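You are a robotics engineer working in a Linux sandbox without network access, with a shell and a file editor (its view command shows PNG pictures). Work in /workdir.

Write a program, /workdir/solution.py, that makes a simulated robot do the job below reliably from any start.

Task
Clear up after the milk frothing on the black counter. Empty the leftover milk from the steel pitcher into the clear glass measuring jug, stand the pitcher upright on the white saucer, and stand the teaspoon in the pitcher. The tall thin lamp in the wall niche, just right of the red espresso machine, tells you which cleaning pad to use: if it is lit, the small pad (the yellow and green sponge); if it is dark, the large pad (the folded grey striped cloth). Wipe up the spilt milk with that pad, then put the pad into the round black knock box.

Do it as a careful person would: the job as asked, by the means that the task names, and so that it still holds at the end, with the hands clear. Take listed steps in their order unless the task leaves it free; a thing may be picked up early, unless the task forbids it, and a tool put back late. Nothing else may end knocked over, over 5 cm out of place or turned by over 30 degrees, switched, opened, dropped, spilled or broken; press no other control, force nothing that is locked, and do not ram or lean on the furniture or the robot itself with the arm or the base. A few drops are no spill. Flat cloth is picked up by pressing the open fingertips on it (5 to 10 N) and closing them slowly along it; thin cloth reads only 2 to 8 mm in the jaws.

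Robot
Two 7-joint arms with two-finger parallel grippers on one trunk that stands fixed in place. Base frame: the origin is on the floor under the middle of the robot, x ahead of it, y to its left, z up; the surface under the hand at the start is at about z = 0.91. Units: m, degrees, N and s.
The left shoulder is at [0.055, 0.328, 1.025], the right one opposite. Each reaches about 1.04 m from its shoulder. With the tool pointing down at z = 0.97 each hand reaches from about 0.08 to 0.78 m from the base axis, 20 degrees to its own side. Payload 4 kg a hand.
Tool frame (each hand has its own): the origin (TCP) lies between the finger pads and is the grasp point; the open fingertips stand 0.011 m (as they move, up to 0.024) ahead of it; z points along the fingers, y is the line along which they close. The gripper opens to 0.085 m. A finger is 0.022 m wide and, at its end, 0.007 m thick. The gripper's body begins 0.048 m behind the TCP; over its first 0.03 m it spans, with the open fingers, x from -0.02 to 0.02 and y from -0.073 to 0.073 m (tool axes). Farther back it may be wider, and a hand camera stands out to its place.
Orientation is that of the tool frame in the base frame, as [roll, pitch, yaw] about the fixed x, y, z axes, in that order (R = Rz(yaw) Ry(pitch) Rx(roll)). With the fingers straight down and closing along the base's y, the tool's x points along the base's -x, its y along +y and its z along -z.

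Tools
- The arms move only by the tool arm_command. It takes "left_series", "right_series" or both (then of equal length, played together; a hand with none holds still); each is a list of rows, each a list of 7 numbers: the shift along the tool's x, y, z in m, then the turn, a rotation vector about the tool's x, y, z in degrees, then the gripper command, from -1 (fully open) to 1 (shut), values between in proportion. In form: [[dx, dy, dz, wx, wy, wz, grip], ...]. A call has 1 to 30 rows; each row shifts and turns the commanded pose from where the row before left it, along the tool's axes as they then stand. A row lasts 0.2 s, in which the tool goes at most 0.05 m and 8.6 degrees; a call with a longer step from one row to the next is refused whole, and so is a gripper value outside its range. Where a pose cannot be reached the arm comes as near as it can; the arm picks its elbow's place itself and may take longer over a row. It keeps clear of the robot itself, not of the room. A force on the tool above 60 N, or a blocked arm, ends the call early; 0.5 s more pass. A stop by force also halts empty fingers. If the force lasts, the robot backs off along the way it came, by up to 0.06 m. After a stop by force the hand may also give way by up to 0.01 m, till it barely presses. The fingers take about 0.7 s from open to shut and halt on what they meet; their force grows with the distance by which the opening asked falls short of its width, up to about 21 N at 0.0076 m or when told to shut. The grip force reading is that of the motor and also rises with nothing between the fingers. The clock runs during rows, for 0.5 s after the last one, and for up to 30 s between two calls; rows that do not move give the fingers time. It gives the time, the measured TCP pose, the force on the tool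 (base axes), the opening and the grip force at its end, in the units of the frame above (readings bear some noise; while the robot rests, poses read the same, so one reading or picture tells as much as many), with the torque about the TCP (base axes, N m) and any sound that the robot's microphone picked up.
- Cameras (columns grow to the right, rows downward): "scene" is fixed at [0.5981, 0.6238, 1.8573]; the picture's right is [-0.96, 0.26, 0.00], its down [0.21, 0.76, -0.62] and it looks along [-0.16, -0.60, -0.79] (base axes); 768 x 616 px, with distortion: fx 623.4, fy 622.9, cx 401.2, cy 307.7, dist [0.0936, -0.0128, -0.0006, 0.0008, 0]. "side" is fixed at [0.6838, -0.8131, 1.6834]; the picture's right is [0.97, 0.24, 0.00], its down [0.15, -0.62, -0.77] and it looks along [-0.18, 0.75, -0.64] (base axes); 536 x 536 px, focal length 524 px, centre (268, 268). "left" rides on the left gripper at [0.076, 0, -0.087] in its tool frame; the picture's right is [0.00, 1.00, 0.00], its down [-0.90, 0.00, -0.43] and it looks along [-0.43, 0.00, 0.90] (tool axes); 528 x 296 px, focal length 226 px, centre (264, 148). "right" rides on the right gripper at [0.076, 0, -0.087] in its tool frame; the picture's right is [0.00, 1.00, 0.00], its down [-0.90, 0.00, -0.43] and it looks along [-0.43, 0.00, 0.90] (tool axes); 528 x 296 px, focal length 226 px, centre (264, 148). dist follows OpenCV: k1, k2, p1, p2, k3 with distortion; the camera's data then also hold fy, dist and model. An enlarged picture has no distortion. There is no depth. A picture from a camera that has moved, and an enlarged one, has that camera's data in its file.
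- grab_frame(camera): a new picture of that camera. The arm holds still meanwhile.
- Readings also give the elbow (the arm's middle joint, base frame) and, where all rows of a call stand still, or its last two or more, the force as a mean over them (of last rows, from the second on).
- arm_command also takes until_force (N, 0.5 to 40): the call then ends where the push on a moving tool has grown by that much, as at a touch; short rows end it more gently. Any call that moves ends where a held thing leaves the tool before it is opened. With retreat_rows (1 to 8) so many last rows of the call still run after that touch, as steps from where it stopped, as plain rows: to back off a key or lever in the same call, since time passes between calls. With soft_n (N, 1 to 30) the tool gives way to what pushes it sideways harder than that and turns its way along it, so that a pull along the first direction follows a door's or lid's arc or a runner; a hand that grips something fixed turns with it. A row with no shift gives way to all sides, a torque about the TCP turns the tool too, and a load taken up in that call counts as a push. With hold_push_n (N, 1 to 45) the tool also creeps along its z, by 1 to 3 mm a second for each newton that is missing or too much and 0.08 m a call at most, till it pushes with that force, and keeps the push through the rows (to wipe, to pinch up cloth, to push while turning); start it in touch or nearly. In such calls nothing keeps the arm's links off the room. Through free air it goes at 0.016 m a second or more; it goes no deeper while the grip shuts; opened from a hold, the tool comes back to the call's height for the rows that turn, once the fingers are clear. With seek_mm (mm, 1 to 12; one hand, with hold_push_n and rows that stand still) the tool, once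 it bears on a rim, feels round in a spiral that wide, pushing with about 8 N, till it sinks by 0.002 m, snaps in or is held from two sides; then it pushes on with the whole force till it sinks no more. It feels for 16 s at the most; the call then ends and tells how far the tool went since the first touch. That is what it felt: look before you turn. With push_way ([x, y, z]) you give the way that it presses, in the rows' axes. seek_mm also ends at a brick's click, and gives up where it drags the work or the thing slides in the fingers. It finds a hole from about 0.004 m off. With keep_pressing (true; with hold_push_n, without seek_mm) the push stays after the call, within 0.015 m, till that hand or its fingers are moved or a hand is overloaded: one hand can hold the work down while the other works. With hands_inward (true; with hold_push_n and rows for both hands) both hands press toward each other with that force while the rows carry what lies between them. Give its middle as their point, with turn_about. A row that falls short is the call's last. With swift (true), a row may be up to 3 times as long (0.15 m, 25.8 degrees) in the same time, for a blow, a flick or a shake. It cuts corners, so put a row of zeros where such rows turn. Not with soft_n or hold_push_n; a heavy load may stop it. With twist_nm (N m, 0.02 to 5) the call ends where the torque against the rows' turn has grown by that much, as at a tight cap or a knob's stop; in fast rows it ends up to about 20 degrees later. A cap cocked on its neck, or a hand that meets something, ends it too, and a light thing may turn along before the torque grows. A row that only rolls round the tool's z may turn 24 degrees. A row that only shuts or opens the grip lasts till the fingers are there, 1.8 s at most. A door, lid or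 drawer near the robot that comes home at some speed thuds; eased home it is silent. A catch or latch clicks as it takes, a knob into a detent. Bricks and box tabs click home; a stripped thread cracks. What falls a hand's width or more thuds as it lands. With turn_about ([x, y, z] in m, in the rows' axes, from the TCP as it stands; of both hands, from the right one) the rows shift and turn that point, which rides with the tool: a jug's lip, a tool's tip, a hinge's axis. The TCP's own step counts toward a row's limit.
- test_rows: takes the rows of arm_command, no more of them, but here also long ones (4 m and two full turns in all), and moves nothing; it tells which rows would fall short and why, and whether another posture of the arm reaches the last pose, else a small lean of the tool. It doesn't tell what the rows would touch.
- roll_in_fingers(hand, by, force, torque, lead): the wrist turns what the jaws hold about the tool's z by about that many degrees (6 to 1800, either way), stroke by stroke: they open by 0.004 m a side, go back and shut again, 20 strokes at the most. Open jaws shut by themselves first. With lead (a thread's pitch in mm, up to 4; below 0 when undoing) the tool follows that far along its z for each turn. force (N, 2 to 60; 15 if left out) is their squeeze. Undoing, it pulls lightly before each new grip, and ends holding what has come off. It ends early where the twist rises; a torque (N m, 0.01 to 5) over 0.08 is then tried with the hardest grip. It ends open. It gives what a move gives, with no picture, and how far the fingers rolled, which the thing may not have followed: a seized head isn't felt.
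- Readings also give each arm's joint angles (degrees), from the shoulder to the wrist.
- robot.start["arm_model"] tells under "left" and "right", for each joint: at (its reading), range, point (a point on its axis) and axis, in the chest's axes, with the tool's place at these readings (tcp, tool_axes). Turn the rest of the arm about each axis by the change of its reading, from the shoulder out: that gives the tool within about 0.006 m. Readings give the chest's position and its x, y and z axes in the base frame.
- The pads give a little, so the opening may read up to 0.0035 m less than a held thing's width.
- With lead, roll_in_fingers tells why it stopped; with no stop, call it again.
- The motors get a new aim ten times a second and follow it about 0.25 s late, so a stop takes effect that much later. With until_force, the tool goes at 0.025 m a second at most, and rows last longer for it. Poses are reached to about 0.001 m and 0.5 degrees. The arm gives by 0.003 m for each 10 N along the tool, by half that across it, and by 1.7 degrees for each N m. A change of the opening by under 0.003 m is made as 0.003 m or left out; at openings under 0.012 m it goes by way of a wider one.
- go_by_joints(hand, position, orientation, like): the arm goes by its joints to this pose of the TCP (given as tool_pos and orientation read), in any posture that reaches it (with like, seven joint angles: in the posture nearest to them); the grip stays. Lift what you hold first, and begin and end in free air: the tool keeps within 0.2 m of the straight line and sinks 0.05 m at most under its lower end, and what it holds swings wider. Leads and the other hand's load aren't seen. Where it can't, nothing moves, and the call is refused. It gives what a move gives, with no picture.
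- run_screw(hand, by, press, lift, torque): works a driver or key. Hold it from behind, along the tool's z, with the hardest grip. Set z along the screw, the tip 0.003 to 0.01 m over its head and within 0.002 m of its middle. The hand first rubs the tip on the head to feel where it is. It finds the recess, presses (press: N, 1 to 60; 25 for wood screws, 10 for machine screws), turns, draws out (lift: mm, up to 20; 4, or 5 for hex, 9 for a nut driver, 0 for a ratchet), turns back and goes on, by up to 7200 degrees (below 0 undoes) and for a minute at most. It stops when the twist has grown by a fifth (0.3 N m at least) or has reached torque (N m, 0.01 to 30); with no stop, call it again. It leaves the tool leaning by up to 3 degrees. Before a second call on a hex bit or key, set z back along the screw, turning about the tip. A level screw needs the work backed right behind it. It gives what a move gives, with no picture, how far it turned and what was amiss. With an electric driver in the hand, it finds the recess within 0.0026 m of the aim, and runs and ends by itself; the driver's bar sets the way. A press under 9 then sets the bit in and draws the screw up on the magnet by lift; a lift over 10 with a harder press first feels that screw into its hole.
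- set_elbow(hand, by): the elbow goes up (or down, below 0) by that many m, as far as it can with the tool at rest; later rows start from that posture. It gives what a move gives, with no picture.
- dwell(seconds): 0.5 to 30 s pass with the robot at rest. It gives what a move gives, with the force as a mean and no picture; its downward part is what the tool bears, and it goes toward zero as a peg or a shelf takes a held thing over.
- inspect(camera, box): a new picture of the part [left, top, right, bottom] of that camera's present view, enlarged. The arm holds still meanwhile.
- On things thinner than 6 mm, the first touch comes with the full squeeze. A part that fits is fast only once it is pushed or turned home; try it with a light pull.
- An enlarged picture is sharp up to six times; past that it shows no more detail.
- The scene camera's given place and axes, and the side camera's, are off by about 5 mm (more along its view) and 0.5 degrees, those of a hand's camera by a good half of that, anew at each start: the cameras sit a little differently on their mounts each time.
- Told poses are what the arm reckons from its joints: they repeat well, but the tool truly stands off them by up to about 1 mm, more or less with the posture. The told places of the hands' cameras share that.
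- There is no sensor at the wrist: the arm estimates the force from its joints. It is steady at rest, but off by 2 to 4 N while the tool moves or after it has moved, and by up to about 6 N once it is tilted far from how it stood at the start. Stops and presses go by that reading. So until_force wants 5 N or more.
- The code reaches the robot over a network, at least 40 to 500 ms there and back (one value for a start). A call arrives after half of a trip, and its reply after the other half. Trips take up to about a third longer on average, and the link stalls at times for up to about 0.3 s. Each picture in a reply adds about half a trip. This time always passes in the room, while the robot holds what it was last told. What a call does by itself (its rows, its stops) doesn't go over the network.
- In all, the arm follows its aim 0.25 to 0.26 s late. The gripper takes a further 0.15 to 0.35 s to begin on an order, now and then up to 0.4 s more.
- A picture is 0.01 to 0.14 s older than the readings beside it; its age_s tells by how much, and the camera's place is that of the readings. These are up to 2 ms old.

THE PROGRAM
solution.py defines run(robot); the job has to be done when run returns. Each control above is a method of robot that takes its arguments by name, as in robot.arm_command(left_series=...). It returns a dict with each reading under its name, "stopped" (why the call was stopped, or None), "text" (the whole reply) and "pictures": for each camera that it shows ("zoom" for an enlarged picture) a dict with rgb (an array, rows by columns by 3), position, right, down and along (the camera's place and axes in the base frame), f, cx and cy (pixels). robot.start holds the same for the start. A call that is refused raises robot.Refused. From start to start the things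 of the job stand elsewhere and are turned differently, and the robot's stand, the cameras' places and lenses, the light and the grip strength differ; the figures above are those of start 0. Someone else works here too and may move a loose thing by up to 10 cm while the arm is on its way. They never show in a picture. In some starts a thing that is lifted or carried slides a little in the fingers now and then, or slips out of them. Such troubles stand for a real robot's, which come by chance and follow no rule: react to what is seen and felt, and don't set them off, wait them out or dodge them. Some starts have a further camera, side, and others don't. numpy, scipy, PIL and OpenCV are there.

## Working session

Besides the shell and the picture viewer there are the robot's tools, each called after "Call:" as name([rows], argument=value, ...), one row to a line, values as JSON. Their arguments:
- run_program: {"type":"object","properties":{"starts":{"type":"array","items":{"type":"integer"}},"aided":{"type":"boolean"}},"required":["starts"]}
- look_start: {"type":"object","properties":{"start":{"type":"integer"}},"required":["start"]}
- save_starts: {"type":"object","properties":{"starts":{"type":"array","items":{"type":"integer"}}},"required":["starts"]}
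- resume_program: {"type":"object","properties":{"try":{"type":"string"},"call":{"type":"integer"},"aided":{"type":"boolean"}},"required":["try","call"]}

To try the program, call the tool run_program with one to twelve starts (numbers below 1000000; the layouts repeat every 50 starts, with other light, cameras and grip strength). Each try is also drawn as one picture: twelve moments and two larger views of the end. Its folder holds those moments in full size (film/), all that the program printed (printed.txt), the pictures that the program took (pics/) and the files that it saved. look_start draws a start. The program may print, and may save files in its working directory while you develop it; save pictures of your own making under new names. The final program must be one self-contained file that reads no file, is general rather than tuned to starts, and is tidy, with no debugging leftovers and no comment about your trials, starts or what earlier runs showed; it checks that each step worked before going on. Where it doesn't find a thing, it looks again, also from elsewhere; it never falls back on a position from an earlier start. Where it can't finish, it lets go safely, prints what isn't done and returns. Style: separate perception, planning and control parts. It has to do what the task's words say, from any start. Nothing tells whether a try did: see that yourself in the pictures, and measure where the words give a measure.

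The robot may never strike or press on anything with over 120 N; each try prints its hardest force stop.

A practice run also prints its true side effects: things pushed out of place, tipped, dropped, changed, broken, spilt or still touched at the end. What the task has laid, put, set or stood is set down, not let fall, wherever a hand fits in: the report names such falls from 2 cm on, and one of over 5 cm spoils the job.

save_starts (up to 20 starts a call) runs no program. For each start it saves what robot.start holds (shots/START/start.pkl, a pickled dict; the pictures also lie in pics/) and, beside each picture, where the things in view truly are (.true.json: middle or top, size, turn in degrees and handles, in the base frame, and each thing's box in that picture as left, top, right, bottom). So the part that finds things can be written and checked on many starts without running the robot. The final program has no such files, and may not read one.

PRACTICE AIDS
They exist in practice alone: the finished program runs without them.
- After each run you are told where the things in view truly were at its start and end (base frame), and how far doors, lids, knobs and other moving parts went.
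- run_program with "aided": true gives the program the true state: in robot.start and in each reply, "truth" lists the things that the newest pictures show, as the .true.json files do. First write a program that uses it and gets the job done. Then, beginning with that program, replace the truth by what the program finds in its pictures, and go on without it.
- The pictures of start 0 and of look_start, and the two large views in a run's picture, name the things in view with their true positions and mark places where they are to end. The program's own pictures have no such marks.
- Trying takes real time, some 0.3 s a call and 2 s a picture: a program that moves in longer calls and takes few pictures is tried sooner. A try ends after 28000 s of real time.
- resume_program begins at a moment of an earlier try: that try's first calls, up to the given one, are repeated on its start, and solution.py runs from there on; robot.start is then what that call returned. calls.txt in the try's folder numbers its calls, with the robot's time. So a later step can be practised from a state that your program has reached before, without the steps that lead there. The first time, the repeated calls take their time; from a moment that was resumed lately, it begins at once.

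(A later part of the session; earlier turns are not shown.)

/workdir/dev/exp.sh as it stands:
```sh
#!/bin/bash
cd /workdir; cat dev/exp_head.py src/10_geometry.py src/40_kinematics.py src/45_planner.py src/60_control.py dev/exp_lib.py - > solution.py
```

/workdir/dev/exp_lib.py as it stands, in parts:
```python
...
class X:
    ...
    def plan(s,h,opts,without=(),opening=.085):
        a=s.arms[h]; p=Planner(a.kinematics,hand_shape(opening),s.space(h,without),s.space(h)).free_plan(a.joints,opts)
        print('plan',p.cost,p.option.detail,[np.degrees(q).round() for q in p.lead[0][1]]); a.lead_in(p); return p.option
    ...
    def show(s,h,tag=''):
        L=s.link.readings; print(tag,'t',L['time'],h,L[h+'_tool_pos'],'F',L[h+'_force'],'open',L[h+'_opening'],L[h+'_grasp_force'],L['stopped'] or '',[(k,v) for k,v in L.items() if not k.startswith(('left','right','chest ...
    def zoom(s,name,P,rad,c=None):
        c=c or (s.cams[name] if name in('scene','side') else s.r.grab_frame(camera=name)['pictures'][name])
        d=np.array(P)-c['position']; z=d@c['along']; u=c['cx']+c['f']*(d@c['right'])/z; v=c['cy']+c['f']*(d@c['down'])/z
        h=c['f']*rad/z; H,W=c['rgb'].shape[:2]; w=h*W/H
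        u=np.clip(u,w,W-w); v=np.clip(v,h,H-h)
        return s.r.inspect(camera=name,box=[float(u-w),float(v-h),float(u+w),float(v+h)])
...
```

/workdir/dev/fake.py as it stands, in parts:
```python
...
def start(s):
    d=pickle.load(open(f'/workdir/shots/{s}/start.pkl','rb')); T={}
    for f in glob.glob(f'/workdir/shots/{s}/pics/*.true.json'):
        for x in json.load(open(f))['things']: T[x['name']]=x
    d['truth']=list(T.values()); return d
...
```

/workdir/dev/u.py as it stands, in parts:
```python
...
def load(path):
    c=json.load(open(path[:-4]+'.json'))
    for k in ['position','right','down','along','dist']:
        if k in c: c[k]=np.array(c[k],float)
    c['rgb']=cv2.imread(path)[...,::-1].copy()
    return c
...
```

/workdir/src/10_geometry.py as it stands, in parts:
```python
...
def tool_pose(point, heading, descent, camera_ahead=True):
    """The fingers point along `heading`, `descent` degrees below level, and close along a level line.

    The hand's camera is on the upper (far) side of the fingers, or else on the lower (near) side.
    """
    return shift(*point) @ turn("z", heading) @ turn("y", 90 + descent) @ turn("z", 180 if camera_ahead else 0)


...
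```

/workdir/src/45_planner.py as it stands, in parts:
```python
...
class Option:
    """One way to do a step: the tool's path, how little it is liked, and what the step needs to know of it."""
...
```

View /workdir/dev/m.png

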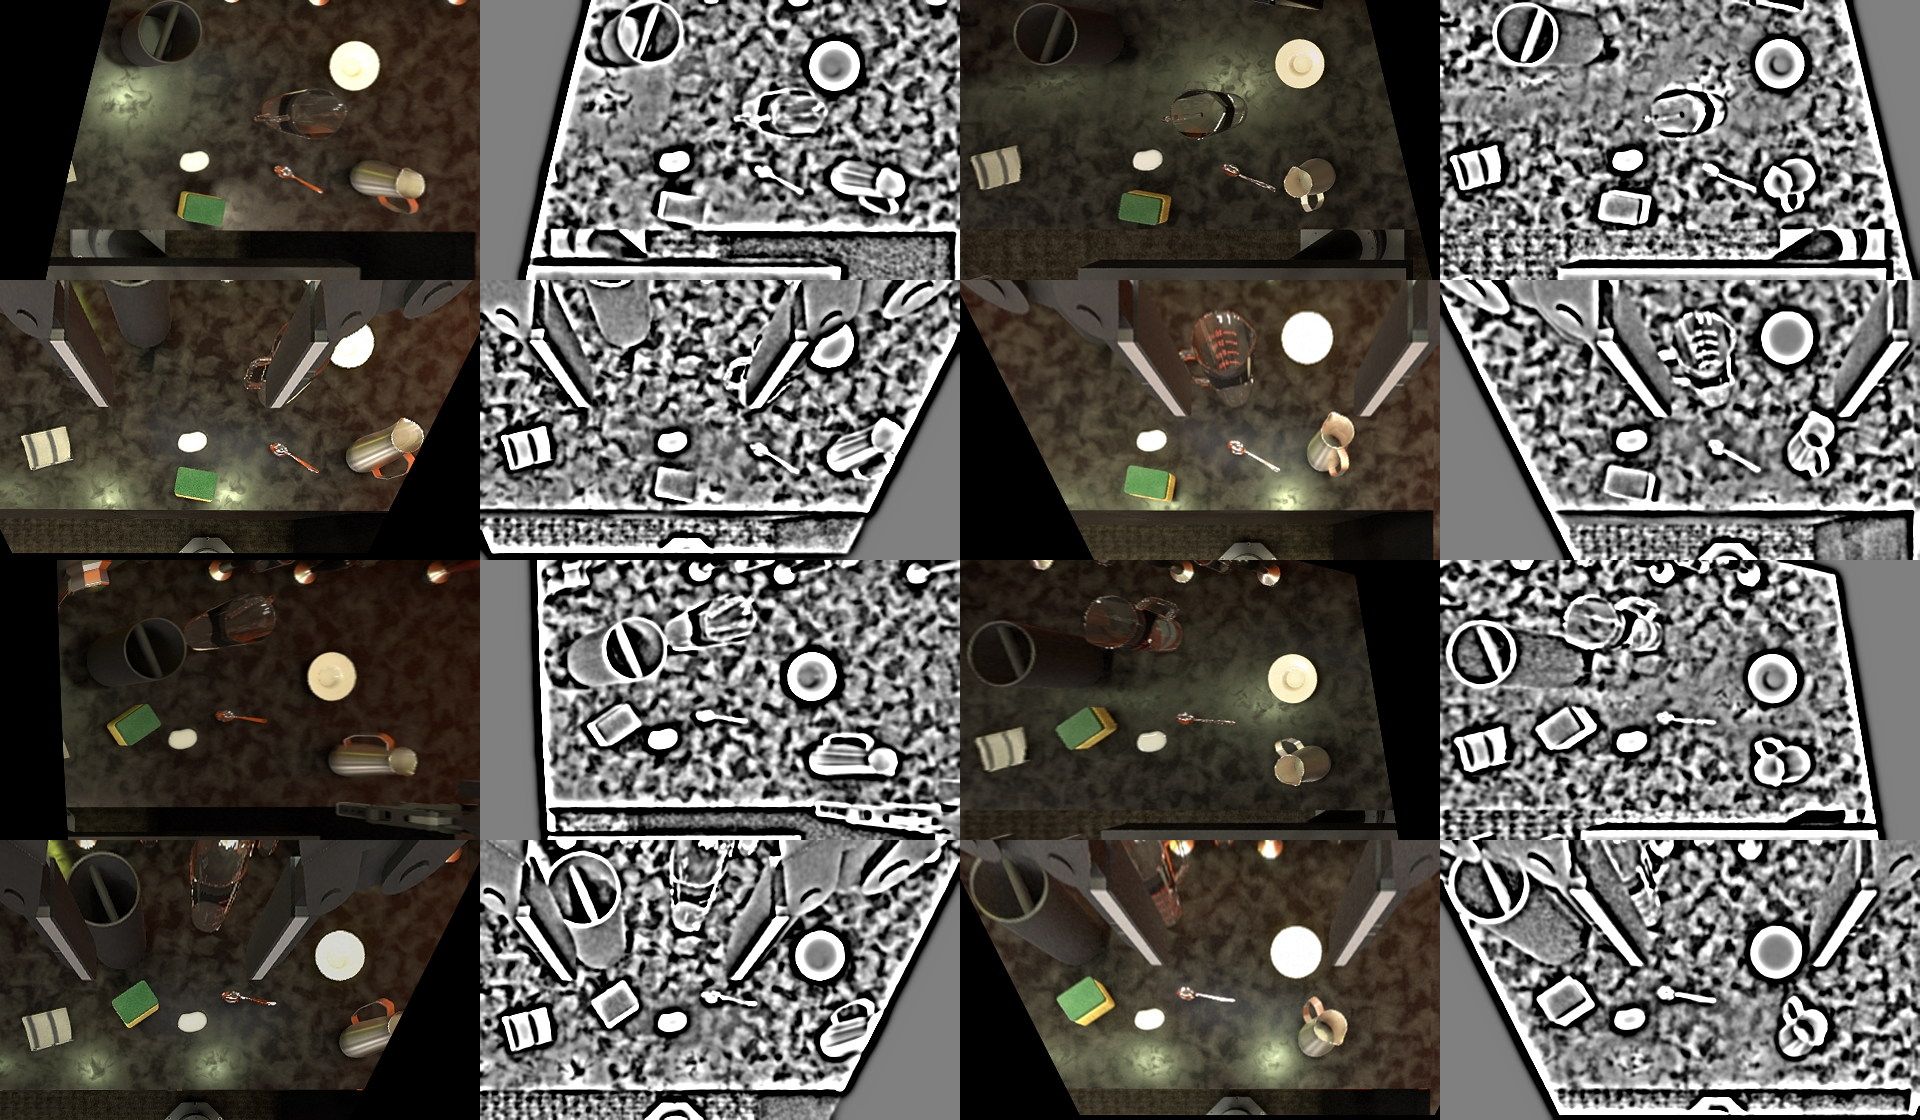

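```bash
cd /workdir; cat > dev/e4.py <<'E'
def run(robot):
    import time
    t0=time.time()
    b=X(robot); log={}
    def keep(tag,r):
        p=list(r['pictures'].values())[0]
        log[tag]={'pic':p,'readings':{k:v for k,v in b.link.readings.items() if k.startswith(('left','right'))},'truth':r.get('truth')}
        return p
    b.plan('left',[Option([tool_pose((.42,.24,1.24),25,5)])]); b.show('left'); print(time.time()-t0)
    c=keep('lamp',robot.grab_frame(camera='left'))
    keep('lampzoom',b.zoom('left',(1.15,.66,1.2),.2,c))
    b.plan('left',[Option([tool_pose((.40,.34,1.33),-15,45)])]); b.show('left'); print(time.time()-t0)
    b.plan('right',[Option([tool_pose((.40,-.34,1.33),15,45)])]); b.show('right'); print(time.time()-t0)
    for n in b.cams:
        c=keep(n,robot.grab_frame(camera=n))
        for name in ('milk pitcher','measuring jug','teaspoon','knock box'):
            if name in b.T:
                if n=='left' and name in('milk pitcher',) or n=='right' and name=='knock box': continue
                keep(n+':'+name,b.zoom(n,b.T[name]['centre'],.13,c))
    print(time.time()-t0)
    pickle.dump(log,open('log.pkl','wb'))
E
dev/exp.sh < dev/e4.py; for s in 1 3 6 8 11 12 13 21 32 33; do python3 dev/fake.py $s 2>&1 | grep -E "plan|Error|error" | cut -c1-220; done
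```

```text
plan 0.603980136053445 None [array([ 47.,   2.,  -5.,  92.,  42., 104.,  11.]), array([  70.,   -3.,    0.,  128.,   83.,   91., -125.])]
plan 0.3611234534287898 None [array([ 21., -12.,   0., 107.,  27.,  85., -43.]), array([-28., -20.,   0.,  86., -29.,  79.,  39.])]
plan 0.25083711910178 None [array([-28., -20.,   0.,  86., -29.,  79.,  39.])]
plan 0.5904100173712127 None [array([  70.,   -3.,    0.,  128.,   83.,   91., -125.])]
plan 0.3612537654462533 None [array([ 21., -12.,   0., 107.,  27.,  85., -43.]), array([-28., -20.,   0.,  86., -29.,  79.,  39.])]
plan 0.31907890662841376 None [array([-28., -20.,   0.,  86., -29.,  79.,  39.])]
plan 0.5894150933964847 None [array([  70.,   -3.,    0.,  128.,   83.,   91., -125.])]
plan 0.3611973271739134 None [array([ 21., -12.,   0., 107.,  27.,  85., -43.]), array([-28., -20.,   0.,  86., -29.,  79.,  39.])]
plan 0.2507055924338871 None [array([-28., -20.,   0.,  86., -29.,  79.,  39.])]
plan 0.5919261234424229 None [array([  70.,   -3.,    0.,  128.,   83.,   91., -125.])]
plan 0.36113361179290804 None [array([ 21., -12.,   0., 107.,  27.,  85., -43.]), array([-28., -20.,   0.,  86., -29.,  79.,  39.])]
plan 0.2881505939682673 None [array([-28., -20.,   0.,  86., -29.,  79.,  39.])]
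plan 0.6934045754744711 None [array([-36.,  17., -76.,  99.,  39.,  94.,  82.]), array([ -1.,  10., -50., 109.,  53.,  93.,  13.]), array([  70.,   -3.,    0.,  128.,   83.,   91., -125.])]
plan 0.361318974913793 None [array([ 21., -12.,   0., 107.,  27.,  85., -43.]), array([-28., -20.,   0.,  86., -29.,  79.,  39.])]
plan 0.31408708612503333 None [array([-28., -20.,   0.,  86., -29.,  79.,  39.])]
plan 0.6910887880316089 None [array([-29.,  27., -84.,  99.,  47., 100.,  69.]), array([  4.,  17., -56., 109.,  59.,  97.,   5.]), array([  70.,   -3.,    0.,  128.,   83.,   91., -125.])]
plan 0.361323661334707 None [array([ 21., -12.,   0., 107.,  27.,  85., -43.]), array([-28., -20.,   0.,  86., -29.,  79.,  39.])]
plan 0.24451477812125882 None [array([-28., -20.,   0.,  86., -29.,  79.,  39.])]
plan 0.5956730941182955 None [array([ 48.,   1.,  -2.,  94.,  42., 104.,  13.]), array([  70.,   -3.,    0.,  128.,   83.,   91., -125.])]
plan 0.36111052636701624 None [array([ 21., -12.,   0., 107.,  27.,  85., -43.]), array([-28., -20.,   0.,  86., -29.,  79.,  39.])]
plan 0.2588170858099322 None [array([-28., -20.,   0.,  86., -29.,  79.,  39.])]
plan 0.4647965860097447 None [array([  53.,   10.,   30.,  100.,   32.,   93., -143.]), array([  70.,   -3.,    0.,  128.,   83.,   91., -125.])]
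plan 0.36107205675728055 None [array([ 21., -12.,   0., 107.,  27.,  85., -43.]), array([-28., -20.,   0.,  86., -29.,  79.,  39.])]
plan 0.2448978477712016 None [array([-28., -20.,   0.,  86., -29.,  79.,  39.])]
plan 0.5969665419553173 None [array([ 47.,  -0.,  -2.,  95.,  42., 103.,  14.]), array([  70.,   -3.,    0.,  128.,   83.,   91., -125.])]
plan 0.36118551156933 None [array([ 21., -12.,   0., 107.,  27.,  85., -43.]), array([-28., -20.,   0.,  86., -29.,  79.,  39.])]
plan 0.3181213980774493 None [array([-28., -20.,   0.,  86., -29.,  79.,  39.])]
plan 0.596043935937894 None [array([ 53.,   5.,  -0.,  89.,  42., 104.,  10.]), array([  70.,   -3.,    0.,  128.,   83.,   91., -125.])]
plan 0.3611100818202325 None [array([ 21., -12.,   0., 107.,  27.,  85., -43.]), array([-28., -20.,   0.,  86., -29.,  79.,  39.])]
plan 0.24578358245426432 None [array([-28., -20.,   0.,  86., -29.,  79.,  39.])]
```

```bash
cd /workdir; sed -i 's/\[Option(\[tool_pose((.42,.24,1.24),25,5)\])\]/[Option([tool_pose((.45,.27,1.28),25,45,False)])]/' dev/e4.py; dev/exp.sh < dev/e4.py; for s in 1 3 6 7 11 21 ; do python3 dev/fake.py $s 2>&1 | grep -E "plan|Error|error" | cut -c1-220; done; python3 -c "
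import pickle; d=pickle.load(open('shots/0/start.pkl','rb')); print(d['arm_model']['left']['range'])"
```

```text
plan 0.19380055796843693 None [array([ 38.,  -9.,   0.,  88.,  40.,  79., 117.])]
plan 0.20926691194975708 None [array([  5., -14.,   0.,  87.,   5.,  79.,  78.]), array([-28., -20.,   0.,  86., -29.,  79.,  39.])]
plan 0.25083711910178 None [array([-28., -20.,   0.,  86., -29.,  79.,  39.])]
plan 0.22342330917036562 None [array([ 38.,  -9.,   0.,  88.,  40.,  79., 117.])]
plan 0.20926358098650844 None [array([  5., -14.,   0.,  87.,   5.,  79.,  78.]), array([-28., -20.,   0.,  86., -29.,  79.,  39.])]
plan 0.31907890662841376 None [array([-28., -20.,   0.,  86., -29.,  79.,  39.])]
plan 0.22200132238055642 None [array([ 38.,  -9.,   0.,  88.,  40.,  80., 117.])]
plan 0.20921374909675242 None [array([  5., -14.,   0.,  87.,   5.,  79.,  78.]), array([-28., -20.,   0.,  86., -29.,  79.,  39.])]
plan 0.2507055924338871 None [array([-28., -20.,   0.,  86., -29.,  79.,  39.])]
plan 0.47331843189205336 None [array([ 38.,  -9.,   0.,  88.,  40.,  79., 117.])]
plan 0.20913005552240493 None [array([  5., -14.,   0.,  87.,   5.,  79.,  78.]), array([-28., -20.,   0.,  86., -29.,  79.,  39.])]
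plan 0.3218923592855339 None [array([-28., -20.,   0.,  86., -29.,  79.,  39.])]
plan 0.2862253599944128 None [array([ 38.,  -9.,   0.,  88.,  40.,  80., 117.])]
plan 0.2093294360996331 None [array([  5., -14.,   0.,  87.,   5.,  79.,  78.]), array([-28., -20.,   0.,  86., -29.,  79.,  39.])]
plan 0.31408708612503333 None [array([-28., -20.,   0.,  86., -29.,  79.,  39.])]
plan 0.39255637719308784 None [array([ 38.,  -9.,   0.,  88.,  40.,  79., 117.])]
plan 0.2092599517638807 None [array([  5., -14.,   0.,  87.,   5.,  79.,  78.]), array([-28., -20.,   0.,  86., -29.,  79.,  39.])]
plan 0.2448978477712016 None [array([-28., -20.,   0.,  86., -29.,  79.,  39.])]
[[-175.0, 175.0], [-126.0, 126.0], [-175.0, 175.0], [2.0, 145.0], [-175.0, 175.0], [-117.0, 117.0], [-175.0, 175.0]]
```

Call:
run_program(starts=[1,2,3,5,6,7,8,11,12,13,21,32], aided=true)

```text
start 1: the program ran to its end; ended at 20 s after 24 calls; force stops 0; side effects: sponge was laid on the spill, not wiped over it; picture: runs/015_start1/film.png
truly, at the start (base frame, m): milk pitcher middle [0.55, -0.423, 0.958], turned 85.0 degrees; measuring jug middle [0.712, 0.094, 0.966], turned 38.0 degrees; saucer middle [0.71, -0.295, 0.919], turned -135.0 degrees; teaspoon middle [0.513, -0.187, 0.917], turned -55.0 degrees; sponge middle [0.609, 0.313, 0.926]; knock box middle [0.778, 0.382, 0.97], turned 4.0 degrees
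truly, at the end (base frame, m): milk pitcher middle [0.55, -0.423, 0.958], turned 85.0 degrees; measuring jug middle [0.712, 0.094, 0.966], turned 38.0 degrees; saucer middle [0.71, -0.295, 0.919], turned -135.0 degrees; teaspoon middle [0.513, -0.187, 0.917], turned -55.0 degrees; sponge middle [0.609, 0.313, 0.926]; knock box middle [0.778, 0.382, 0.97], turned 4.0 degrees; right steam knob middle [0.661, 0.638, 1.346], turned to -0.0 degrees (shut 0.0, open 120.0); right steam arm middle [0.714, 0.583, 1.205], turned to 0.0 degrees (shut 0.0, open 100.0); wall television button middle [0.757, -0.549, 1.431], slid to -0.0 (shut 0.0, open 0.002); bar cloth middle [0.429, 0.431, 0.913], its own corners [[0.377, 0.475, 0.911], [0.375, 0.469, 0.913], [0.376, 0.468, 0.914], [0.379, 0.472, 0.917]], 28% lying open
truly, parts that move: right steam arm turns from 0 (shut) to 100 (open) degrees: 0 at the start, 0 to 0 on the way, 0 at the end; right steam knob turns from 0 (shut) to 120 (open) degrees: -0 at the start, -0 to -0 on the way, -0 at the end; wall television button slides from 0 (shut) to 2 (open) mm: -0 at the start, -0 to -0 on the way, -0 at the end
plan 0.19380055796843693 None [array([ 38.,  -9.,   0.,  88.,  40.,  79., 117.])]
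 t 2.8 left [0.4504, 0.2704, 1.2798] F [-0.8, 0.1, -2.1] open 0.0852 0.0  
3.2276275157928467
plan 0.2099650436505548 None [array([  5., -14.,   0.,  87.,   5.,  80.,  78.]), array([-28., -20.,   0.,  86., -29.,  79.,  39.])]
 t 9.0 left [0.3999, 0.3399, 1.3302] F [-0.8, -0.5, -0.7] open 0.0852 0.1  
14.287049770355225
plan 0.25083711910178 None [array([-28., -20.,   0.,  86., -29.,  79.,  39.])]
 t 15.5 right [0.4003, -0.3396, 1.3295] F [0.2, 1.2, -0.5] open 0.0852 0.1  
21.680598497390747
45.69671630859375

start 2: the program ran to its end; ended at 41 s after 24 calls; force stops 0; side effects: sponge was laid on the spill, not wiped over it; picture: runs/015_start2/film.png
truly, at the start (base frame, m): milk pitcher middle [0.314, -0.103, 0.958], turned -149.0 degrees; measuring jug middle [0.57, -0.087, 0.966], turned 0.0 degrees; saucer middle [0.628, -0.397, 0.919], turned 125.0 degrees; teaspoon middle [0.337, -0.384, 0.917], turned -148.0 degrees; sponge middle [0.508, 0.122, 0.926]; knock box middle [0.648, 0.287, 0.97], turned -178.0 degrees; bar cloth middle [0.379, 0.431, 0.913], its own corners [[0.327, 0.475, 0.911], [0.325, 0.469, 0.913], [0.326, 0.468, 0.914], [0.329, 0.472, 0.917]], 28% lying open; right steam arm middle [0.664, 0.583, 1.205], turned to 0.0 degrees (shut 0.0, open 100.0); right steam knob middle [0.611, 0.638, 1.346], turned to -0.0 degrees (shut 0.0, open 120.0); tamper middle [0.854, 0.333, 0.958], turned -90.0 degrees; tasting glass middle [0.858, 0.178, 0.94], turned -90.0 degrees
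truly, at the end (base frame, m): milk pitcher middle [0.314, -0.103, 0.958], turned -149.0 degrees; measuring jug middle [0.57, -0.087, 0.966], turned 0.0 degrees; saucer middle [0.628, -0.397, 0.919], turned 125.0 degrees; teaspoon middle [0.337, -0.384, 0.917], turned -148.0 degrees; sponge middle [0.508, 0.122, 0.926]; knock box middle [0.648, 0.287, 0.97], turned -178.0 degrees; right steam knob middle [0.611, 0.638, 1.346], turned to -0.0 degrees (shut 0.0, open 120.0); right steam arm middle [0.664, 0.583, 1.205], turned to 0.0 degrees (shut 0.0, open 100.0); wall television button middle [0.707, -0.549, 1.431], slid to -0.0 (shut 0.0, open 0.002); bar cloth middle [0.379, 0.431, 0.913], its own corners [[0.327, 0.475, 0.911], [0.325, 0.469, 0.913], [0.326, 0.468, 0.914], [0.329, 0.472, 0.917]], 28% lying open
truly, parts that move: right steam arm turns from 0 (shut) to 100 (open) degrees: 0 at the start, 0 to 0 on the way, 0 at the end; right steam knob turns from 0 (shut) to 120 (open) degrees: -0 at the start, -0 to -0 on the way, -0 at the end; wall television button slides from 0 (shut) to 2 (open) mm: -0 at the start, -0 to -0 on the way, -0 at the end
plan 0.38543974133393377 None [array([ 38.,  -9.,   0.,  88.,  40.,  79., 117.])]
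 t 15.1 left [0.4495, 0.27, 1.2792] F [-1.3, -1.6, -2.3] open 0.0852 0.1  
17.71236538887024
plan 0.21089763863173522 None [array([  6., -14.,   1.,  87.,   5.,  79.,  78.]), array([-28., -20.,   0.,  86., -29.,  79.,  39.])]
 t 22.6 left [0.3997, 0.3397, 1.3307] F [-1.0, -0.8, -0.9] open 0.0852 0.0  
30.710343599319458
plan 0.25705126407126166 None [array([-28., -20.,   0.,  86., -29.,  79.,  39.])]
 t 29.6 right [0.4, -0.3392, 1.3297] F [-1.3, 1.1, 1.7] open 0.0852 0.2  
40.890857219696045
72.34801983833313

start 3: the program ran to its end; ended at 19 s after 24 calls; force stops 0; side effects: sponge was laid on the spill, not wiped over it; picture: runs/015_start3/film.png
truly, at the start (base frame, m): milk pitcher middle [0.502, -0.419, 0.958], turned -160.0 degrees; measuring jug middle [0.644, -0.106, 0.966], turned 130.0 degrees; saucer middle [0.655, -0.347, 0.919], turned 3.0 degrees; teaspoon middle [0.369, -0.124, 0.917], turned 169.0 degrees; sponge middle [0.34, 0.149, 0.926]; knock box middle [0.525, 0.259, 0.97], turned 19.0 degrees; bar cloth middle [0.429, 0.431, 0.913], its own corners [[0.377, 0.475, 0.911], [0.375, 0.469, 0.913], [0.376, 0.468, 0.914], [0.379, 0.472, 0.917]], 28% lying open; right steam arm middle [0.714, 0.583, 1.205], turned to 0.0 degrees (shut 0.0, open 100.0)
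truly, at the end (base frame, m): milk pitcher middle [0.502, -0.419, 0.958], turned -160.0 degrees; measuring jug middle [0.644, -0.106, 0.966], turned 130.0 degrees; saucer middle [0.655, -0.347, 0.919], turned 3.0 degrees; teaspoon middle [0.369, -0.124, 0.917], turned 169.0 degrees; sponge middle [0.34, 0.149, 0.926]; knock box middle [0.525, 0.259, 0.97], turned 19.0 degrees; right steam knob middle [0.661, 0.638, 1.346], turned to -0.0 degrees (shut 0.0, open 120.0); right steam arm middle [0.714, 0.583, 1.205], turned to 0.0 degrees (shut 0.0, open 100.0); wall television button middle [0.757, -0.549, 1.431], slid to -0.0 (shut 0.0, open 0.002); bar cloth middle [0.429, 0.431, 0.913], its own corners [[0.377, 0.475, 0.911], [0.375, 0.469, 0.913], [0.376, 0.468, 0.914], [0.379, 0.472, 0.917]], 28% lying open
truly, parts that move: right steam arm turns from 0 (shut) to 100 (open) degrees: 0 at the start, 0 to 0 on the way, 0 at the end; right steam knob turns from 0 (shut) to 120 (open) degrees: -0 at the start, -0 to -0 on the way, -0 at the end; wall television button slides from 0 (shut) to 2 (open) mm: -0 at the start, -0 to -0 on the way, -0 at the end
plan 0.22342330917036562 None [array([ 38.,  -9.,   0.,  88.,  40.,  79., 117.])]
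 t 3.9 left [0.4501, 0.2699, 1.28] F [3.3, 2.1, 0.8] open 0.0853 0.1  
6.098135709762573
plan 0.2117070419393005 None [array([  6., -14.,   1.,  87.,   5.,  80.,  78.]), array([-28., -20.,   0.,  86., -29.,  79.,  39.])]
 t 9.8 left [0.4002, 0.3403, 1.3301] F [2.3, 0.5, 0.1] open 0.0853 0.0  
16.75587797164917
plan 0.319009093458334 None [array([-28., -20.,   0.,  86., -29.,  79.,  39.])]
 t 16.1 right [0.3998, -0.3394, 1.3297] F [1.9, 0.9, -1.5] open 0.0853 0.0  
25.541845321655273
47.22054195404053

start 5: the program ran to its end; ended at 26 s after 24 calls; force stops 0; side effects: sponge was laid on the spill, not wiped over it; picture: runs/015_start5/film.png
truly, at the start (base frame, m): milk pitcher middle [0.449, -0.311, 0.958], turned 16.0 degrees; measuring jug middle [0.619, -0.066, 0.966], turned -81.0 degrees; saucer middle [0.738, -0.263, 0.919], turned 79.0 degrees; teaspoon middle [0.456, -0.135, 0.917], turned 63.0 degrees; sponge middle [0.387, 0.111, 0.926]; knock box middle [0.8, 0.24, 0.97], turned 70.0 degrees
truly, at the end (base frame, m): milk pitcher middle [0.449, -0.311, 0.958], turned 16.0 degrees; measuring jug middle [0.619, -0.066, 0.966], turned -81.0 degrees; saucer middle [0.738, -0.263, 0.919], turned 79.0 degrees; teaspoon middle [0.456, -0.135, 0.917], turned 63.0 degrees; sponge middle [0.387, 0.111, 0.926]; knock box middle [0.8, 0.24, 0.97], turned 70.0 degrees; bar cloth middle [0.479, 0.481, 0.913], its own corners [[0.427, 0.525, 0.911], [0.425, 0.519, 0.913], [0.426, 0.518, 0.914], [0.429, 0.522, 0.917]], 28% lying open; wall television button middle [0.807, -0.499, 1.431], slid to -0.0 (shut 0.0, open 0.002)
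truly, parts that move: wall television button slides from 0 (shut) to 2 (open) mm: -0 at the start, -0 to -0 on the way, -0 at the end
plan 0.20297087563934463 None [array([ 38.,  -9.,   0.,  88.,  40.,  80., 117.])]
 t 2.8 left [0.4501, 0.2702, 1.2797] F [-1.8, -0.1, 0.7] open 0.0851 0.0  
4.989152193069458
plan 0.20946502612680837 None [array([  5., -14.,   0.,  87.,   5.,  79.,  78.]), array([-28., -20.,   0.,  86., -29.,  79.,  39.])]
 t 9.8 left [0.3994, 0.3404, 1.33] F [-0.8, -1.0, 0.4] open 0.0851 0.1  
16.830471754074097
plan 0.24948669078986832 None [array([-28., -20.,   0.,  86., -29.,  79.,  39.])]
 t 16.5 right [0.3997, -0.3399, 1.33] F [0.7, -1.3, 1.1] open 0.0851 0.1  
25.57338833808899
57.32196664810181

start 6: the program ran to its end; ended at 31 s after 24 calls; force stops 0; side effects: sponge was laid on the spill, not wiped over it; picture: runs/015_start6/film.png
truly, at the start (base frame, m): milk pitcher middle [0.597, -0.428, 0.958], turned -8.0 degrees; measuring jug middle [0.725, 0.058, 0.966], turned -133.0 degrees; saucer middle [0.674, -0.268, 0.919], turned 170.0 degrees; teaspoon middle [0.413, -0.128, 0.917], turned -13.0 degrees; sponge middle [0.336, 0.111, 0.926]; knock box middle [0.747, 0.377, 0.97], turned -170.0 degrees; bar cloth middle [0.429, 0.431, 0.913], its own corners [[0.377, 0.475, 0.911], [0.375, 0.469, 0.913], [0.376, 0.468, 0.914], [0.379, 0.472, 0.917]], 28% lying open; right steam arm middle [0.714, 0.583, 1.205], turned to 0.0 degrees (shut 0.0, open 100.0)
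truly, at the end (base frame, m): milk pitcher middle [0.597, -0.428, 0.958], turned -8.0 degrees; measuring jug middle [0.725, 0.058, 0.966], turned -133.0 degrees; saucer middle [0.674, -0.268, 0.919], turned 170.0 degrees; teaspoon middle [0.413, -0.128, 0.917], turned -13.0 degrees; sponge middle [0.336, 0.111, 0.926]; knock box middle [0.747, 0.377, 0.97], turned -170.0 degrees; right steam knob middle [0.661, 0.638, 1.346], turned to -0.0 degrees (shut 0.0, open 120.0); right steam arm middle [0.714, 0.583, 1.205], turned to 0.0 degrees (shut 0.0, open 100.0); bar cloth middle [0.429, 0.431, 0.913], its own corners [[0.377, 0.475, 0.911], [0.375, 0.469, 0.913], [0.376, 0.468, 0.914], [0.379, 0.472, 0.917]], 28% lying open
truly, parts that move: right steam arm turns from 0 (shut) to 100 (open) degrees: 0 at the start, 0 to 0 on the way, 0 at the end; right steam knob turns from 0 (shut) to 120 (open) degrees: -0 at the start, -0 to -0 on the way, -0 at the end
plan 0.22200132238055642 None [array([ 38.,  -9.,   0.,  88.,  40.,  80., 117.])]
 t 4.5 left [0.4505, 0.2697, 1.2801] F [1.0, 0.5, -1.1] open 0.0852 0.1  
6.453496932983398
plan 0.21095907834874675 None [array([  6., -14.,   1.,  87.,   5.,  80.,  78.]), array([-28., -20.,   0.,  86., -29.,  79.,  39.])]
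 t 12.1 left [0.3996, 0.3396, 1.3301] F [2.3, -1.9, -1.3] open 0.0852 0.0  
21.150932550430298
plan 0.2507055924338871 None [array([-28., -20.,   0.,  86., -29.,  79.,  39.])]
 t 19.0 right [0.3997, -0.3401, 1.3305] F [-0.2, 2.4, 1.4] open 0.0852 0.0  
31.538252353668213
66.01979732513428

start 7: the program ran to its end; ended at 32 s after 24 calls; force stops 0; side effects: sponge was laid on the spill, not wiped over it; picture: runs/015_start7/film.png
truly, at the start (base frame, m): milk pitcher middle [0.474, -0.431, 0.958], turned 105.0 degrees; measuring jug middle [0.792, -0.213, 0.966], turned 100.0 degrees; saucer middle [0.792, -0.448, 0.919], turned 10.0 degrees; teaspoon middle [0.4, -0.175, 0.917], turned -164.0 degrees; sponge middle [0.41, 0.154, 0.926]; knock box middle [0.713, 0.505, 0.97], turned -59.0 degrees; bar cloth middle [0.479, 0.431, 0.913], its own corners [[0.427, 0.475, 0.911], [0.425, 0.469, 0.913], [0.426, 0.468, 0.914], [0.429, 0.472, 0.917]], 28% lying open
truly, at the end (base frame, m): milk pitcher middle [0.474, -0.431, 0.958], turned 105.0 degrees; measuring jug middle [0.792, -0.213, 0.966], turned 100.0 degrees; saucer middle [0.792, -0.448, 0.919], turned 10.0 degrees; teaspoon middle [0.4, -0.175, 0.917], turned -164.0 degrees; sponge middle [0.41, 0.154, 0.926]; knock box middle [0.713, 0.505, 0.97], turned -59.0 degrees; right steam knob middle [0.711, 0.638, 1.346], turned to -0.0 degrees (shut 0.0, open 120.0); bar cloth middle [0.479, 0.431, 0.913], its own corners [[0.427, 0.475, 0.911], [0.425, 0.469, 0.913], [0.426, 0.468, 0.914], [0.429, 0.472, 0.917]], 28% lying open
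truly, parts that move: right steam arm turns from 0 (shut) to 100 (open) degrees: 0 at the start, 0 to 0 on the way, 0 at the end; right steam knob turns from 0 (shut) to 120 (open) degrees: -0 at the start, -0 to -0 on the way, -0 at the end
plan 0.47331843189205336 None [array([ 38.,  -9.,   0.,  88.,  40.,  79., 117.])]
 t 14.3 left [0.4494, 0.27, 1.2793] F [0.3, -2.4, -2.3] open 0.0852 0.1  
22.661680936813354
plan 0.2089435046262974 None [array([  4., -14.,  -1.,  87.,   5.,  79.,  78.]), array([-28., -20.,   0.,  86., -29.,  79.,  39.])]
 t 20.7 left [0.3998, 0.3398, 1.33] F [0.4, -3.3, -1.5] open 0.0852 0.0  
33.76246118545532
plan 0.32182254611545413 None [array([-28., -20.,   0.,  86., -29.,  79.,  39.])]
 t 27.1 right [0.4001, -0.34, 1.3297] F [-2.1, -2.7, -1.1] open 0.0852 0.1  
45.34559416770935
68.08910322189331

start 8: the program ran to its end; ended at 18 s after 24 calls; force stops 0; side effects: sponge was laid on the spill, not wiped over it; picture: runs/015_start8/film.png
truly, at the start (base frame, m): milk pitcher middle [0.387, -0.474, 0.958], turned -111.0 degrees; measuring jug middle [0.666, -0.225, 0.966], turned -167.0 degrees; saucer middle [0.662, -0.428, 0.919], turned 148.0 degrees; teaspoon middle [0.477, -0.128, 0.917], turned -129.0 degrees; sponge middle [0.562, 0.049, 0.926]; knock box middle [0.649, 0.375, 0.97], turned -170.0 degrees; bar cloth middle [0.379, 0.381, 0.913], its own corners [[0.327, 0.425, 0.911], [0.325, 0.419, 0.913], [0.326, 0.418, 0.914], [0.329, 0.422, 0.917]], 28% lying open; right steam arm middle [0.664, 0.533, 1.205], turned to 0.0 degrees (shut 0.0, open 100.0); right steam knob middle [0.611, 0.588, 1.346], turned to -0.0 degrees (shut 0.0, open 120.0)
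truly, at the end (base frame, m): milk pitcher middle [0.387, -0.474, 0.958], turned -111.0 degrees; measuring jug middle [0.666, -0.225, 0.966], turned -167.0 degrees; saucer middle [0.662, -0.428, 0.919], turned 148.0 degrees; teaspoon middle [0.477, -0.128, 0.917], turned -129.0 degrees; sponge middle [0.562, 0.049, 0.926]; knock box middle [0.649, 0.375, 0.97], turned -170.0 degrees; right steam knob middle [0.611, 0.588, 1.346], turned to -0.0 degrees (shut 0.0, open 120.0); right steam arm middle [0.664, 0.533, 1.205], turned to 0.0 degrees (shut 0.0, open 100.0); wall television button middle [0.707, -0.599, 1.431], slid to -0.0 (shut 0.0, open 0.002); bar cloth middle [0.379, 0.381, 0.913], its own corners [[0.327, 0.425, 0.911], [0.325, 0.419, 0.913], [0.326, 0.418, 0.914], [0.329, 0.422, 0.917]], 28% lying open
truly, parts that move: right steam arm turns from 0 (shut) to 100 (open) degrees: 0 at the start, 0 to 0 on the way, 0 at the end; right steam knob turns from 0 (shut) to 120 (open) degrees: -0 at the start, -0 to -0 on the way, -0 at the end; wall television button slides from 0 (shut) to 2 (open) mm: -0 at the start, -0 to -0 on the way, -0 at the end
plan 0.2248186506738037 None [array([ 38.,  -9.,   0.,  88.,  40.,  79., 117.])]
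 t 4.0 left [0.45, 0.2706, 1.2803] F [2.4, 0.9, 0.6] open 0.0852 0.1  
6.8433921337127686
plan 0.21048559102728714 None [array([  6., -14.,   0.,  87.,   5.,  79.,  78.]), array([-28., -20.,   0.,  86., -29.,  79.,  39.])]
 t 9.6 left [0.4001, 0.3394, 1.3302] F [4.6, 0.0, -3.2] open 0.0852 0.0  
17.521997451782227
plan 0.2881505939682673 None [array([-28., -20.,   0.,  86., -29.,  79.,  39.])]
 t 16.0 right [0.4002, -0.3399, 1.3297] F [-1.0, 0.6, -0.6] open 0.0852 0.0  
27.79304337501526
46.58964562416077

start 11: the program ran to its end; ended at 19 s after 24 calls; force stops 0; side effects: sponge was laid on the spill, not wiped over it; picture: runs/015_start11/film.png
truly, at the start (base frame, m): milk pitcher middle [0.541, -0.506, 0.958], turned -27.0 degrees; measuring jug middle [0.625, -0.151, 0.966], turned 106.0 degrees; saucer middle [0.697, -0.337, 0.919], turned 170.0 degrees; teaspoon middle [0.368, -0.269, 0.917], turned -75.0 degrees; sponge middle [0.547, 0.314, 0.926]; knock box middle [0.75, 0.082, 0.97], turned -180.0 degrees; bar cloth middle [0.429, 0.381, 0.913], its own corners [[0.377, 0.425, 0.911], [0.375, 0.419, 0.913], [0.376, 0.418, 0.914], [0.379, 0.422, 0.917]], 28% lying open; right steam arm middle [0.714, 0.533, 1.205], turned to 0.0 degrees (shut 0.0, open 100.0)
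truly, at the end (base frame, m): milk pitcher middle [0.541, -0.506, 0.958], turned -27.0 degrees; measuring jug middle [0.625, -0.151, 0.966], turned 106.0 degrees; saucer middle [0.697, -0.337, 0.919], turned 170.0 degrees; teaspoon middle [0.368, -0.269, 0.917], turned -75.0 degrees; sponge middle [0.547, 0.314, 0.926]; knock box middle [0.75, 0.082, 0.97], turned -180.0 degrees; right steam arm middle [0.714, 0.533, 1.205], turned to 0.0 degrees (shut 0.0, open 100.0); bar cloth middle [0.429, 0.381, 0.913], its own corners [[0.377, 0.425, 0.911], [0.375, 0.419, 0.913], [0.376, 0.418, 0.914], [0.379, 0.422, 0.917]], 28% lying open
truly, parts that move: right steam arm turns from 0 (shut) to 100 (open) degrees: 0 at the start, 0 to 0 on the way, 0 at the end; right steam knob turns from 0 (shut) to 120 (open) degrees: -0 at the start, -0 to -0 on the way, -0 at the end
plan 0.2862253599944128 None [array([ 38.,  -9.,   0.,  88.,  40.,  80., 117.])]
 t 5.7 left [0.4501, 0.2697, 1.2794] F [-0.4, -1.4, -0.4] open 0.0851 0.1  
7.151585817337036
plan 0.20974831512011172 None [array([  5., -14.,   0.,  87.,   5.,  79.,  78.]), array([-28., -20.,   0.,  86., -29.,  79.,  39.])]
 t 11.3 left [0.4003, 0.34, 1.3302] F [1.6, -2.5, -0.9] open 0.0851 0.1  
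18.77624773979187
plan 0.3140172729549536 None [array([-28., -20.,   0.,  86., -29.,  79.,  39.])]
 t 17.6 right [0.3999, -0.34, 1.3298] F [-0.7, 1.9, 0.2] open 0.0851 0.2  
27.254963636398315
45.70908546447754

start 12: the program ran to its end; ended at 26 s after 25 calls; force stops 0; side effects: sponge was laid on the spill, not wiped over it; picture: runs/015_start12/film.png
truly, at the start (base frame, m): milk pitcher middle [0.717, -0.243, 0.958], turned -163.0 degrees; measuring jug middle [0.504, -0.169, 0.966], turned -153.0 degrees; saucer middle [0.55, -0.454, 0.919], turned 130.0 degrees; teaspoon middle [0.335, -0.061, 0.917], turned -71.0 degrees; sponge middle [0.355, 0.258, 0.926]; knock box middle [0.674, 0.302, 0.97], turned 105.0 degrees; bar cloth middle [0.429, 0.431, 0.913], its own corners [[0.377, 0.475, 0.911], [0.375, 0.469, 0.913], [0.376, 0.468, 0.914], [0.379, 0.472, 0.917]], 28% lying open; right steam arm middle [0.714, 0.583, 1.205], turned to 0.0 degrees (shut 0.0, open 100.0)
truly, at the end (base frame, m): milk pitcher middle [0.717, -0.243, 0.958], turned -163.0 degrees; measuring jug middle [0.504, -0.169, 0.966], turned -153.0 degrees; saucer middle [0.55, -0.454, 0.919], turned 130.0 degrees; teaspoon middle [0.335, -0.061, 0.917], turned -71.0 degrees; sponge middle [0.355, 0.258, 0.926]; knock box middle [0.674, 0.302, 0.97], turned 105.0 degrees; right steam knob middle [0.661, 0.638, 1.346], turned to -0.0 degrees (shut 0.0, open 120.0); right steam arm middle [0.714, 0.583, 1.205], turned to 0.0 degrees (shut 0.0, open 100.0); wall television button middle [0.757, -0.549, 1.431], slid to -0.0 (shut 0.0, open 0.002); bar cloth middle [0.429, 0.431, 0.913], its own corners [[0.377, 0.475, 0.911], [0.375, 0.469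, 0.913], [0.376, 0.468, 0.914], [0.379, 0.472, 0.917]], 28% lying open
truly, parts that move: right steam arm turns from 0 (shut) to 100 (open) degrees: 0 at the start, 0 to 0 on the way, 0 at the end; right steam knob turns from 0 (shut) to 120 (open) degrees: -0 at the start, -0 to -0 on the way, -0 at the end; wall television button slides from 0 (shut) to 2 (open) mm: -0 at the start, -0 to -0 on the way, -0 at the end
plan 0.2831477974618207 None [array([-12.,  14., -56.,  89.,  38.,  91., 125.]), array([ 38.,  -9.,   0.,  88.,  40.,  79., 117.])]
 t 6.8 left [0.4504, 0.2695, 1.2798] F [0.3, 0.5, -0.9] open 0.0851 0.1  
9.882734298706055
plan 0.209392503230375 None [array([  5., -14.,  -0.,  87.,   5.,  79.,  78.]), array([-28., -20.,   0.,  86., -29.,  79.,  39.])]
 t 13.2 left [0.3994, 0.3402, 1.3307] F [0.5, -0.6, -1.3] open 0.0851 0.0  
22.758015155792236
plan 0.244444964951179 None [array([-28., -20.,   0.,  86., -29.,  79.,  39.])]
 t 19.9 right [0.3993, -0.3397, 1.3297] F [-2.3, 2.7, 1.8] open 0.0851 0.0  
33.317806005477905
56.799460649490356

start 13: the program ran to its end; ended at 16 s after 24 calls; force stops 0; side effects: sponge was laid on the spill, not wiped over it; picture: runs/015_start13/film.png
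truly, at the start (base frame, m): milk pitcher middle [0.412, -0.282, 0.958], turned -151.0 degrees; measuring jug middle [0.728, 0.064, 0.966], turned 128.0 degrees; saucer middle [0.605, -0.241, 0.919], turned 57.0 degrees; teaspoon middle [0.502, -0.022, 0.917], turned 84.0 degrees; sponge middle [0.484, 0.259, 0.926]; knock box middle [0.646, 0.301, 0.97], turned 113.0 degrees
truly, at the end (base frame, m): milk pitcher middle [0.412, -0.282, 0.958], turned -151.0 degrees; measuring jug middle [0.728, 0.064, 0.966], turned 128.0 degrees; saucer middle [0.605, -0.241, 0.919], turned 57.0 degrees; teaspoon middle [0.502, -0.022, 0.917], turned 84.0 degrees; sponge middle [0.484, 0.259, 0.926]; knock box middle [0.646, 0.301, 0.97], turned 113.0 degrees; wall television button middle [0.757, -0.499, 1.431], slid to -0.0 (shut 0.0, open 0.002); right steam knob middle [0.661, 0.688, 1.346], turned to -0.0 degrees (shut 0.0, open 120.0); bar cloth middle [0.429, 0.481, 0.913], its own corners [[0.377, 0.525, 0.911], [0.375, 0.519, 0.913], [0.376, 0.518, 0.914], [0.379, 0.522, 0.917]], 28% lying open; right steam arm middle [0.714, 0.633, 1.205], turned to 0.0 degrees (shut 0.0, open 100.0)
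truly, parts that move: right steam arm turns from 0 (shut) to 100 (open) degrees: 0 at the start, 0 to 0 on the way, 0 at the end; right steam knob turns from 0 (shut) to 120 (open) degrees: -0 at the start, -0 to -0 on the way, -0 at the end; wall television button slides from 0 (shut) to 2 (open) mm: -0 at the start, -0 to -0 on the way, -0 at the end
plan 0.1858803585256319 None [array([ 38.,  -9.,   0.,  88.,  40.,  79., 117.])]
 t 2.8 left [0.4501, 0.2697, 1.2799] F [1.3, 0.9, -0.2] open 0.0853 0.1  
3.6628997325897217
plan 0.20868173219054612 None [array([  4., -14.,  -1.,  87.,   5.,  79.,  78.]), array([-28., -20.,   0.,  86., -29.,  79.,  39.])]
 t 8.4 left [0.3998, 0.3403, 1.3301] F [2.4, -1.0, 1.1] open 0.0853 0.0  
14.567664623260498
plan 0.2586076462996929 None [array([-28., -20.,   0.,  86., -29.,  79.,  39.])]
 t 14.6 right [0.4, -0.3391, 1.33] F [-0.8, 0.1, -0.8] open 0.0853 0.0  
23.070675134658813
41.321516275405884

start 21: the program ran to its end; ended at 30 s after 24 calls; force stops 0; side effects: sponge was laid on the spill, not wiped over it; picture: runs/015_start21/film.png
truly, at the start (base frame, m): milk pitcher middle [0.499, -0.335, 0.958], turned -104.0 degrees; measuring jug middle [0.595, -0.043, 0.966], turned -85.0 degrees; saucer middle [0.745, -0.443, 0.919], turned 147.0 degrees; teaspoon middle [0.367, -0.235, 0.917], turned 133.0 degrees; sponge middle [0.41, 0.273, 0.926]; knock box middle [0.628, 0.473, 0.97], turned -75.0 degrees; bar cloth middle [0.429, 0.431, 0.913], its own corners [[0.377, 0.475, 0.911], [0.375, 0.469, 0.913], [0.376, 0.468, 0.914], [0.379, 0.472, 0.917]], 28% lying open; right steam arm middle [0.714, 0.583, 1.205], turned to 0.0 degrees (shut 0.0, open 100.0); right steam knob middle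 [0.661, 0.638, 1.346], turned to -0.0 degrees (shut 0.0, open 120.0); tamper middle [0.904, 0.333, 0.958], turned -90.0 degrees
truly, at the end (base frame, m): milk pitcher middle [0.499, -0.335, 0.958], turned -104.0 degrees; measuring jug middle [0.595, -0.043, 0.966], turned -85.0 degrees; saucer middle [0.745, -0.443, 0.919], turned 147.0 degrees; teaspoon middle [0.367, -0.235, 0.917], turned 133.0 degrees; sponge middle [0.41, 0.273, 0.926]; knock box middle [0.628, 0.473, 0.97], turned -75.0 degrees; right steam knob middle [0.661, 0.638, 1.346], turned to -0.0 degrees (shut 0.0, open 120.0); right steam arm middle [0.714, 0.583, 1.205], turned to 0.0 degrees (shut 0.0, open 100.0); wall television button middle [0.757, -0.549, 1.431], slid to -0.0 (shut 0.0, open 0.002); bar cloth middle [0.429, 0.431, 0.913], its own corners [[0.377, 0.475, 0.911], [0.375, 0.469, 0.913], [0.376, 0.468, 0.914], [0.379, 0.472, 0.917]], 28% lying open
truly, parts that move: right steam arm turns from 0 (shut) to 100 (open) degrees: 0 at the start, 0 to 0 on the way, 0 at the end; right steam knob turns from 0 (shut) to 120 (open) degrees: -0 at the start, -0 to -0 on the way, -0 at the end; wall television button slides from 0 (shut) to 2 (open) mm: -0 at the start, -0 to -0 on the way, -0 at the end
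plan 0.39255637719308784 None [array([ 38.,  -9.,   0.,  88.,  40.,  79., 117.])]
 t 14.7 left [0.4501, 0.2698, 1.2793] F [0.4, 0.3, -2.0] open 0.0853 0.0  
19.27627444267273
plan 0.2110750941859548 None [array([  6., -14.,   0.,  87.,   6.,  80.,  78.]), array([-28., -20.,   0.,  86., -29.,  79.,  39.])]
 t 20.6 left [0.4001, 0.34, 1.3308] F [1.5, -1.9, -2.7] open 0.0853 0.2  
30.38146209716797
plan 0.2448978477712016 None [array([-28., -20.,   0.,  86., -29.,  79.,  39.])]
 t 27.2 right [0.4005, -0.34, 1.3301] F [1.5, -0.1, -2.6] open 0.0853 0.0  
39.731168270111084
59.800431966781616

start 32: the program ran to its end; ended at 18 s after 24 calls; force stops 0; side effects: sponge was laid on the spill, not wiped over it; picture: runs/015_start32/film.png
truly, at the start (base frame, m): milk pitcher middle [0.614, -0.206, 0.958], turned -160.0 degrees; measuring jug middle [0.744, 0.107, 0.966], turned 72.0 degrees; saucer middle [0.692, -0.347, 0.919], turned 9.0 degrees; teaspoon middle [0.347, -0.013, 0.917], turned 166.0 degrees; sponge middle [0.5, 0.307, 0.926]; knock box middle [0.734, 0.416, 0.97], turned 177.0 degrees; bar cloth middle [0.429, 0.431, 0.913], its own corners [[0.377, 0.475, 0.911], [0.375, 0.469, 0.913], [0.376, 0.468, 0.914], [0.379, 0.472, 0.917]], 28% lying open
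truly, at the end (base frame, m): milk pitcher middle [0.614, -0.206, 0.958], turned -160.0 degrees; measuring jug middle [0.744, 0.107, 0.966], turned 72.0 degrees; saucer middle [0.692, -0.347, 0.919], turned 9.0 degrees; teaspoon middle [0.347, -0.013, 0.917], turned 166.0 degrees; sponge middle [0.5, 0.307, 0.926]; knock box middle [0.734, 0.416, 0.97], turned 177.0 degrees; right steam knob middle [0.661, 0.638, 1.346], turned to -0.0 degrees (shut 0.0, open 120.0); right steam arm middle [0.714, 0.583, 1.205], turned to 0.0 degrees (shut 0.0, open 100.0); wall television button middle [0.757, -0.549, 1.431], slid to -0.0 (shut 0.0, open 0.002); bar cloth middle [0.429, 0.431, 0.913], its own corners [[0.377, 0.475, 0.911], [0.375, 0.469, 0.913], [0.376, 0.468, 0.914], [0.379, 0.472, 0.917]], 28% lying open
truly, parts that move: right steam arm turns from 0 (shut) to 100 (open) degrees: 0 at the start, 0 to 0 on the way, 0 at the end; right steam knob turns from 0 (shut) to 120 (open) degrees: -0 at the start, -0 to -0 on the way, -0 at the end; wall television button slides from 0 (shut) to 2 (open) mm: -0 at the start, -0 to -0 on the way, -0 at the end
plan 0.18704146955327494 None [array([ 38.,  -9.,   0.,  88.,  40.,  80., 117.])]
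 t 2.8 left [0.4496, 0.27, 1.2796] F [-2.4, -2.8, 3.6] open 0.0853 0.1  
3.834108352661133
plan 0.20936581367858623 None [array([  5., -14.,   0.,  87.,   5.,  80.,  78.]), array([-28., -20.,   0.,  86., -29.,  79.,  39.])]
 t 8.5 left [0.4003, 0.3397, 1.3302] F [0.7, -3.2, 1.0] open 0.0853 0.0  
15.829591035842896
plan 0.3181213980774493 None [array([-28., -20.,   0.,  86., -29.,  79.,  39.])]
 t 16.0 right [0.3999, -0.3397, 1.3302] F [-1.1, -2.9, -0.7] open 0.0853 0.1  
27.755443572998047
44.58397459983826
```

```bash
cd /workdir; ls runs
```

```text
003_start0
004_start0
005_start4
006_start4
007_start4
008_start0
009_start0
010_start4
011_start4
012_start0
013_start0
014_start0
015_start1
015_start11
015_start12
015_start13
015_start2
015_start21
015_start3
015_start32
015_start5
015_start6
015_start7
015_start8
```

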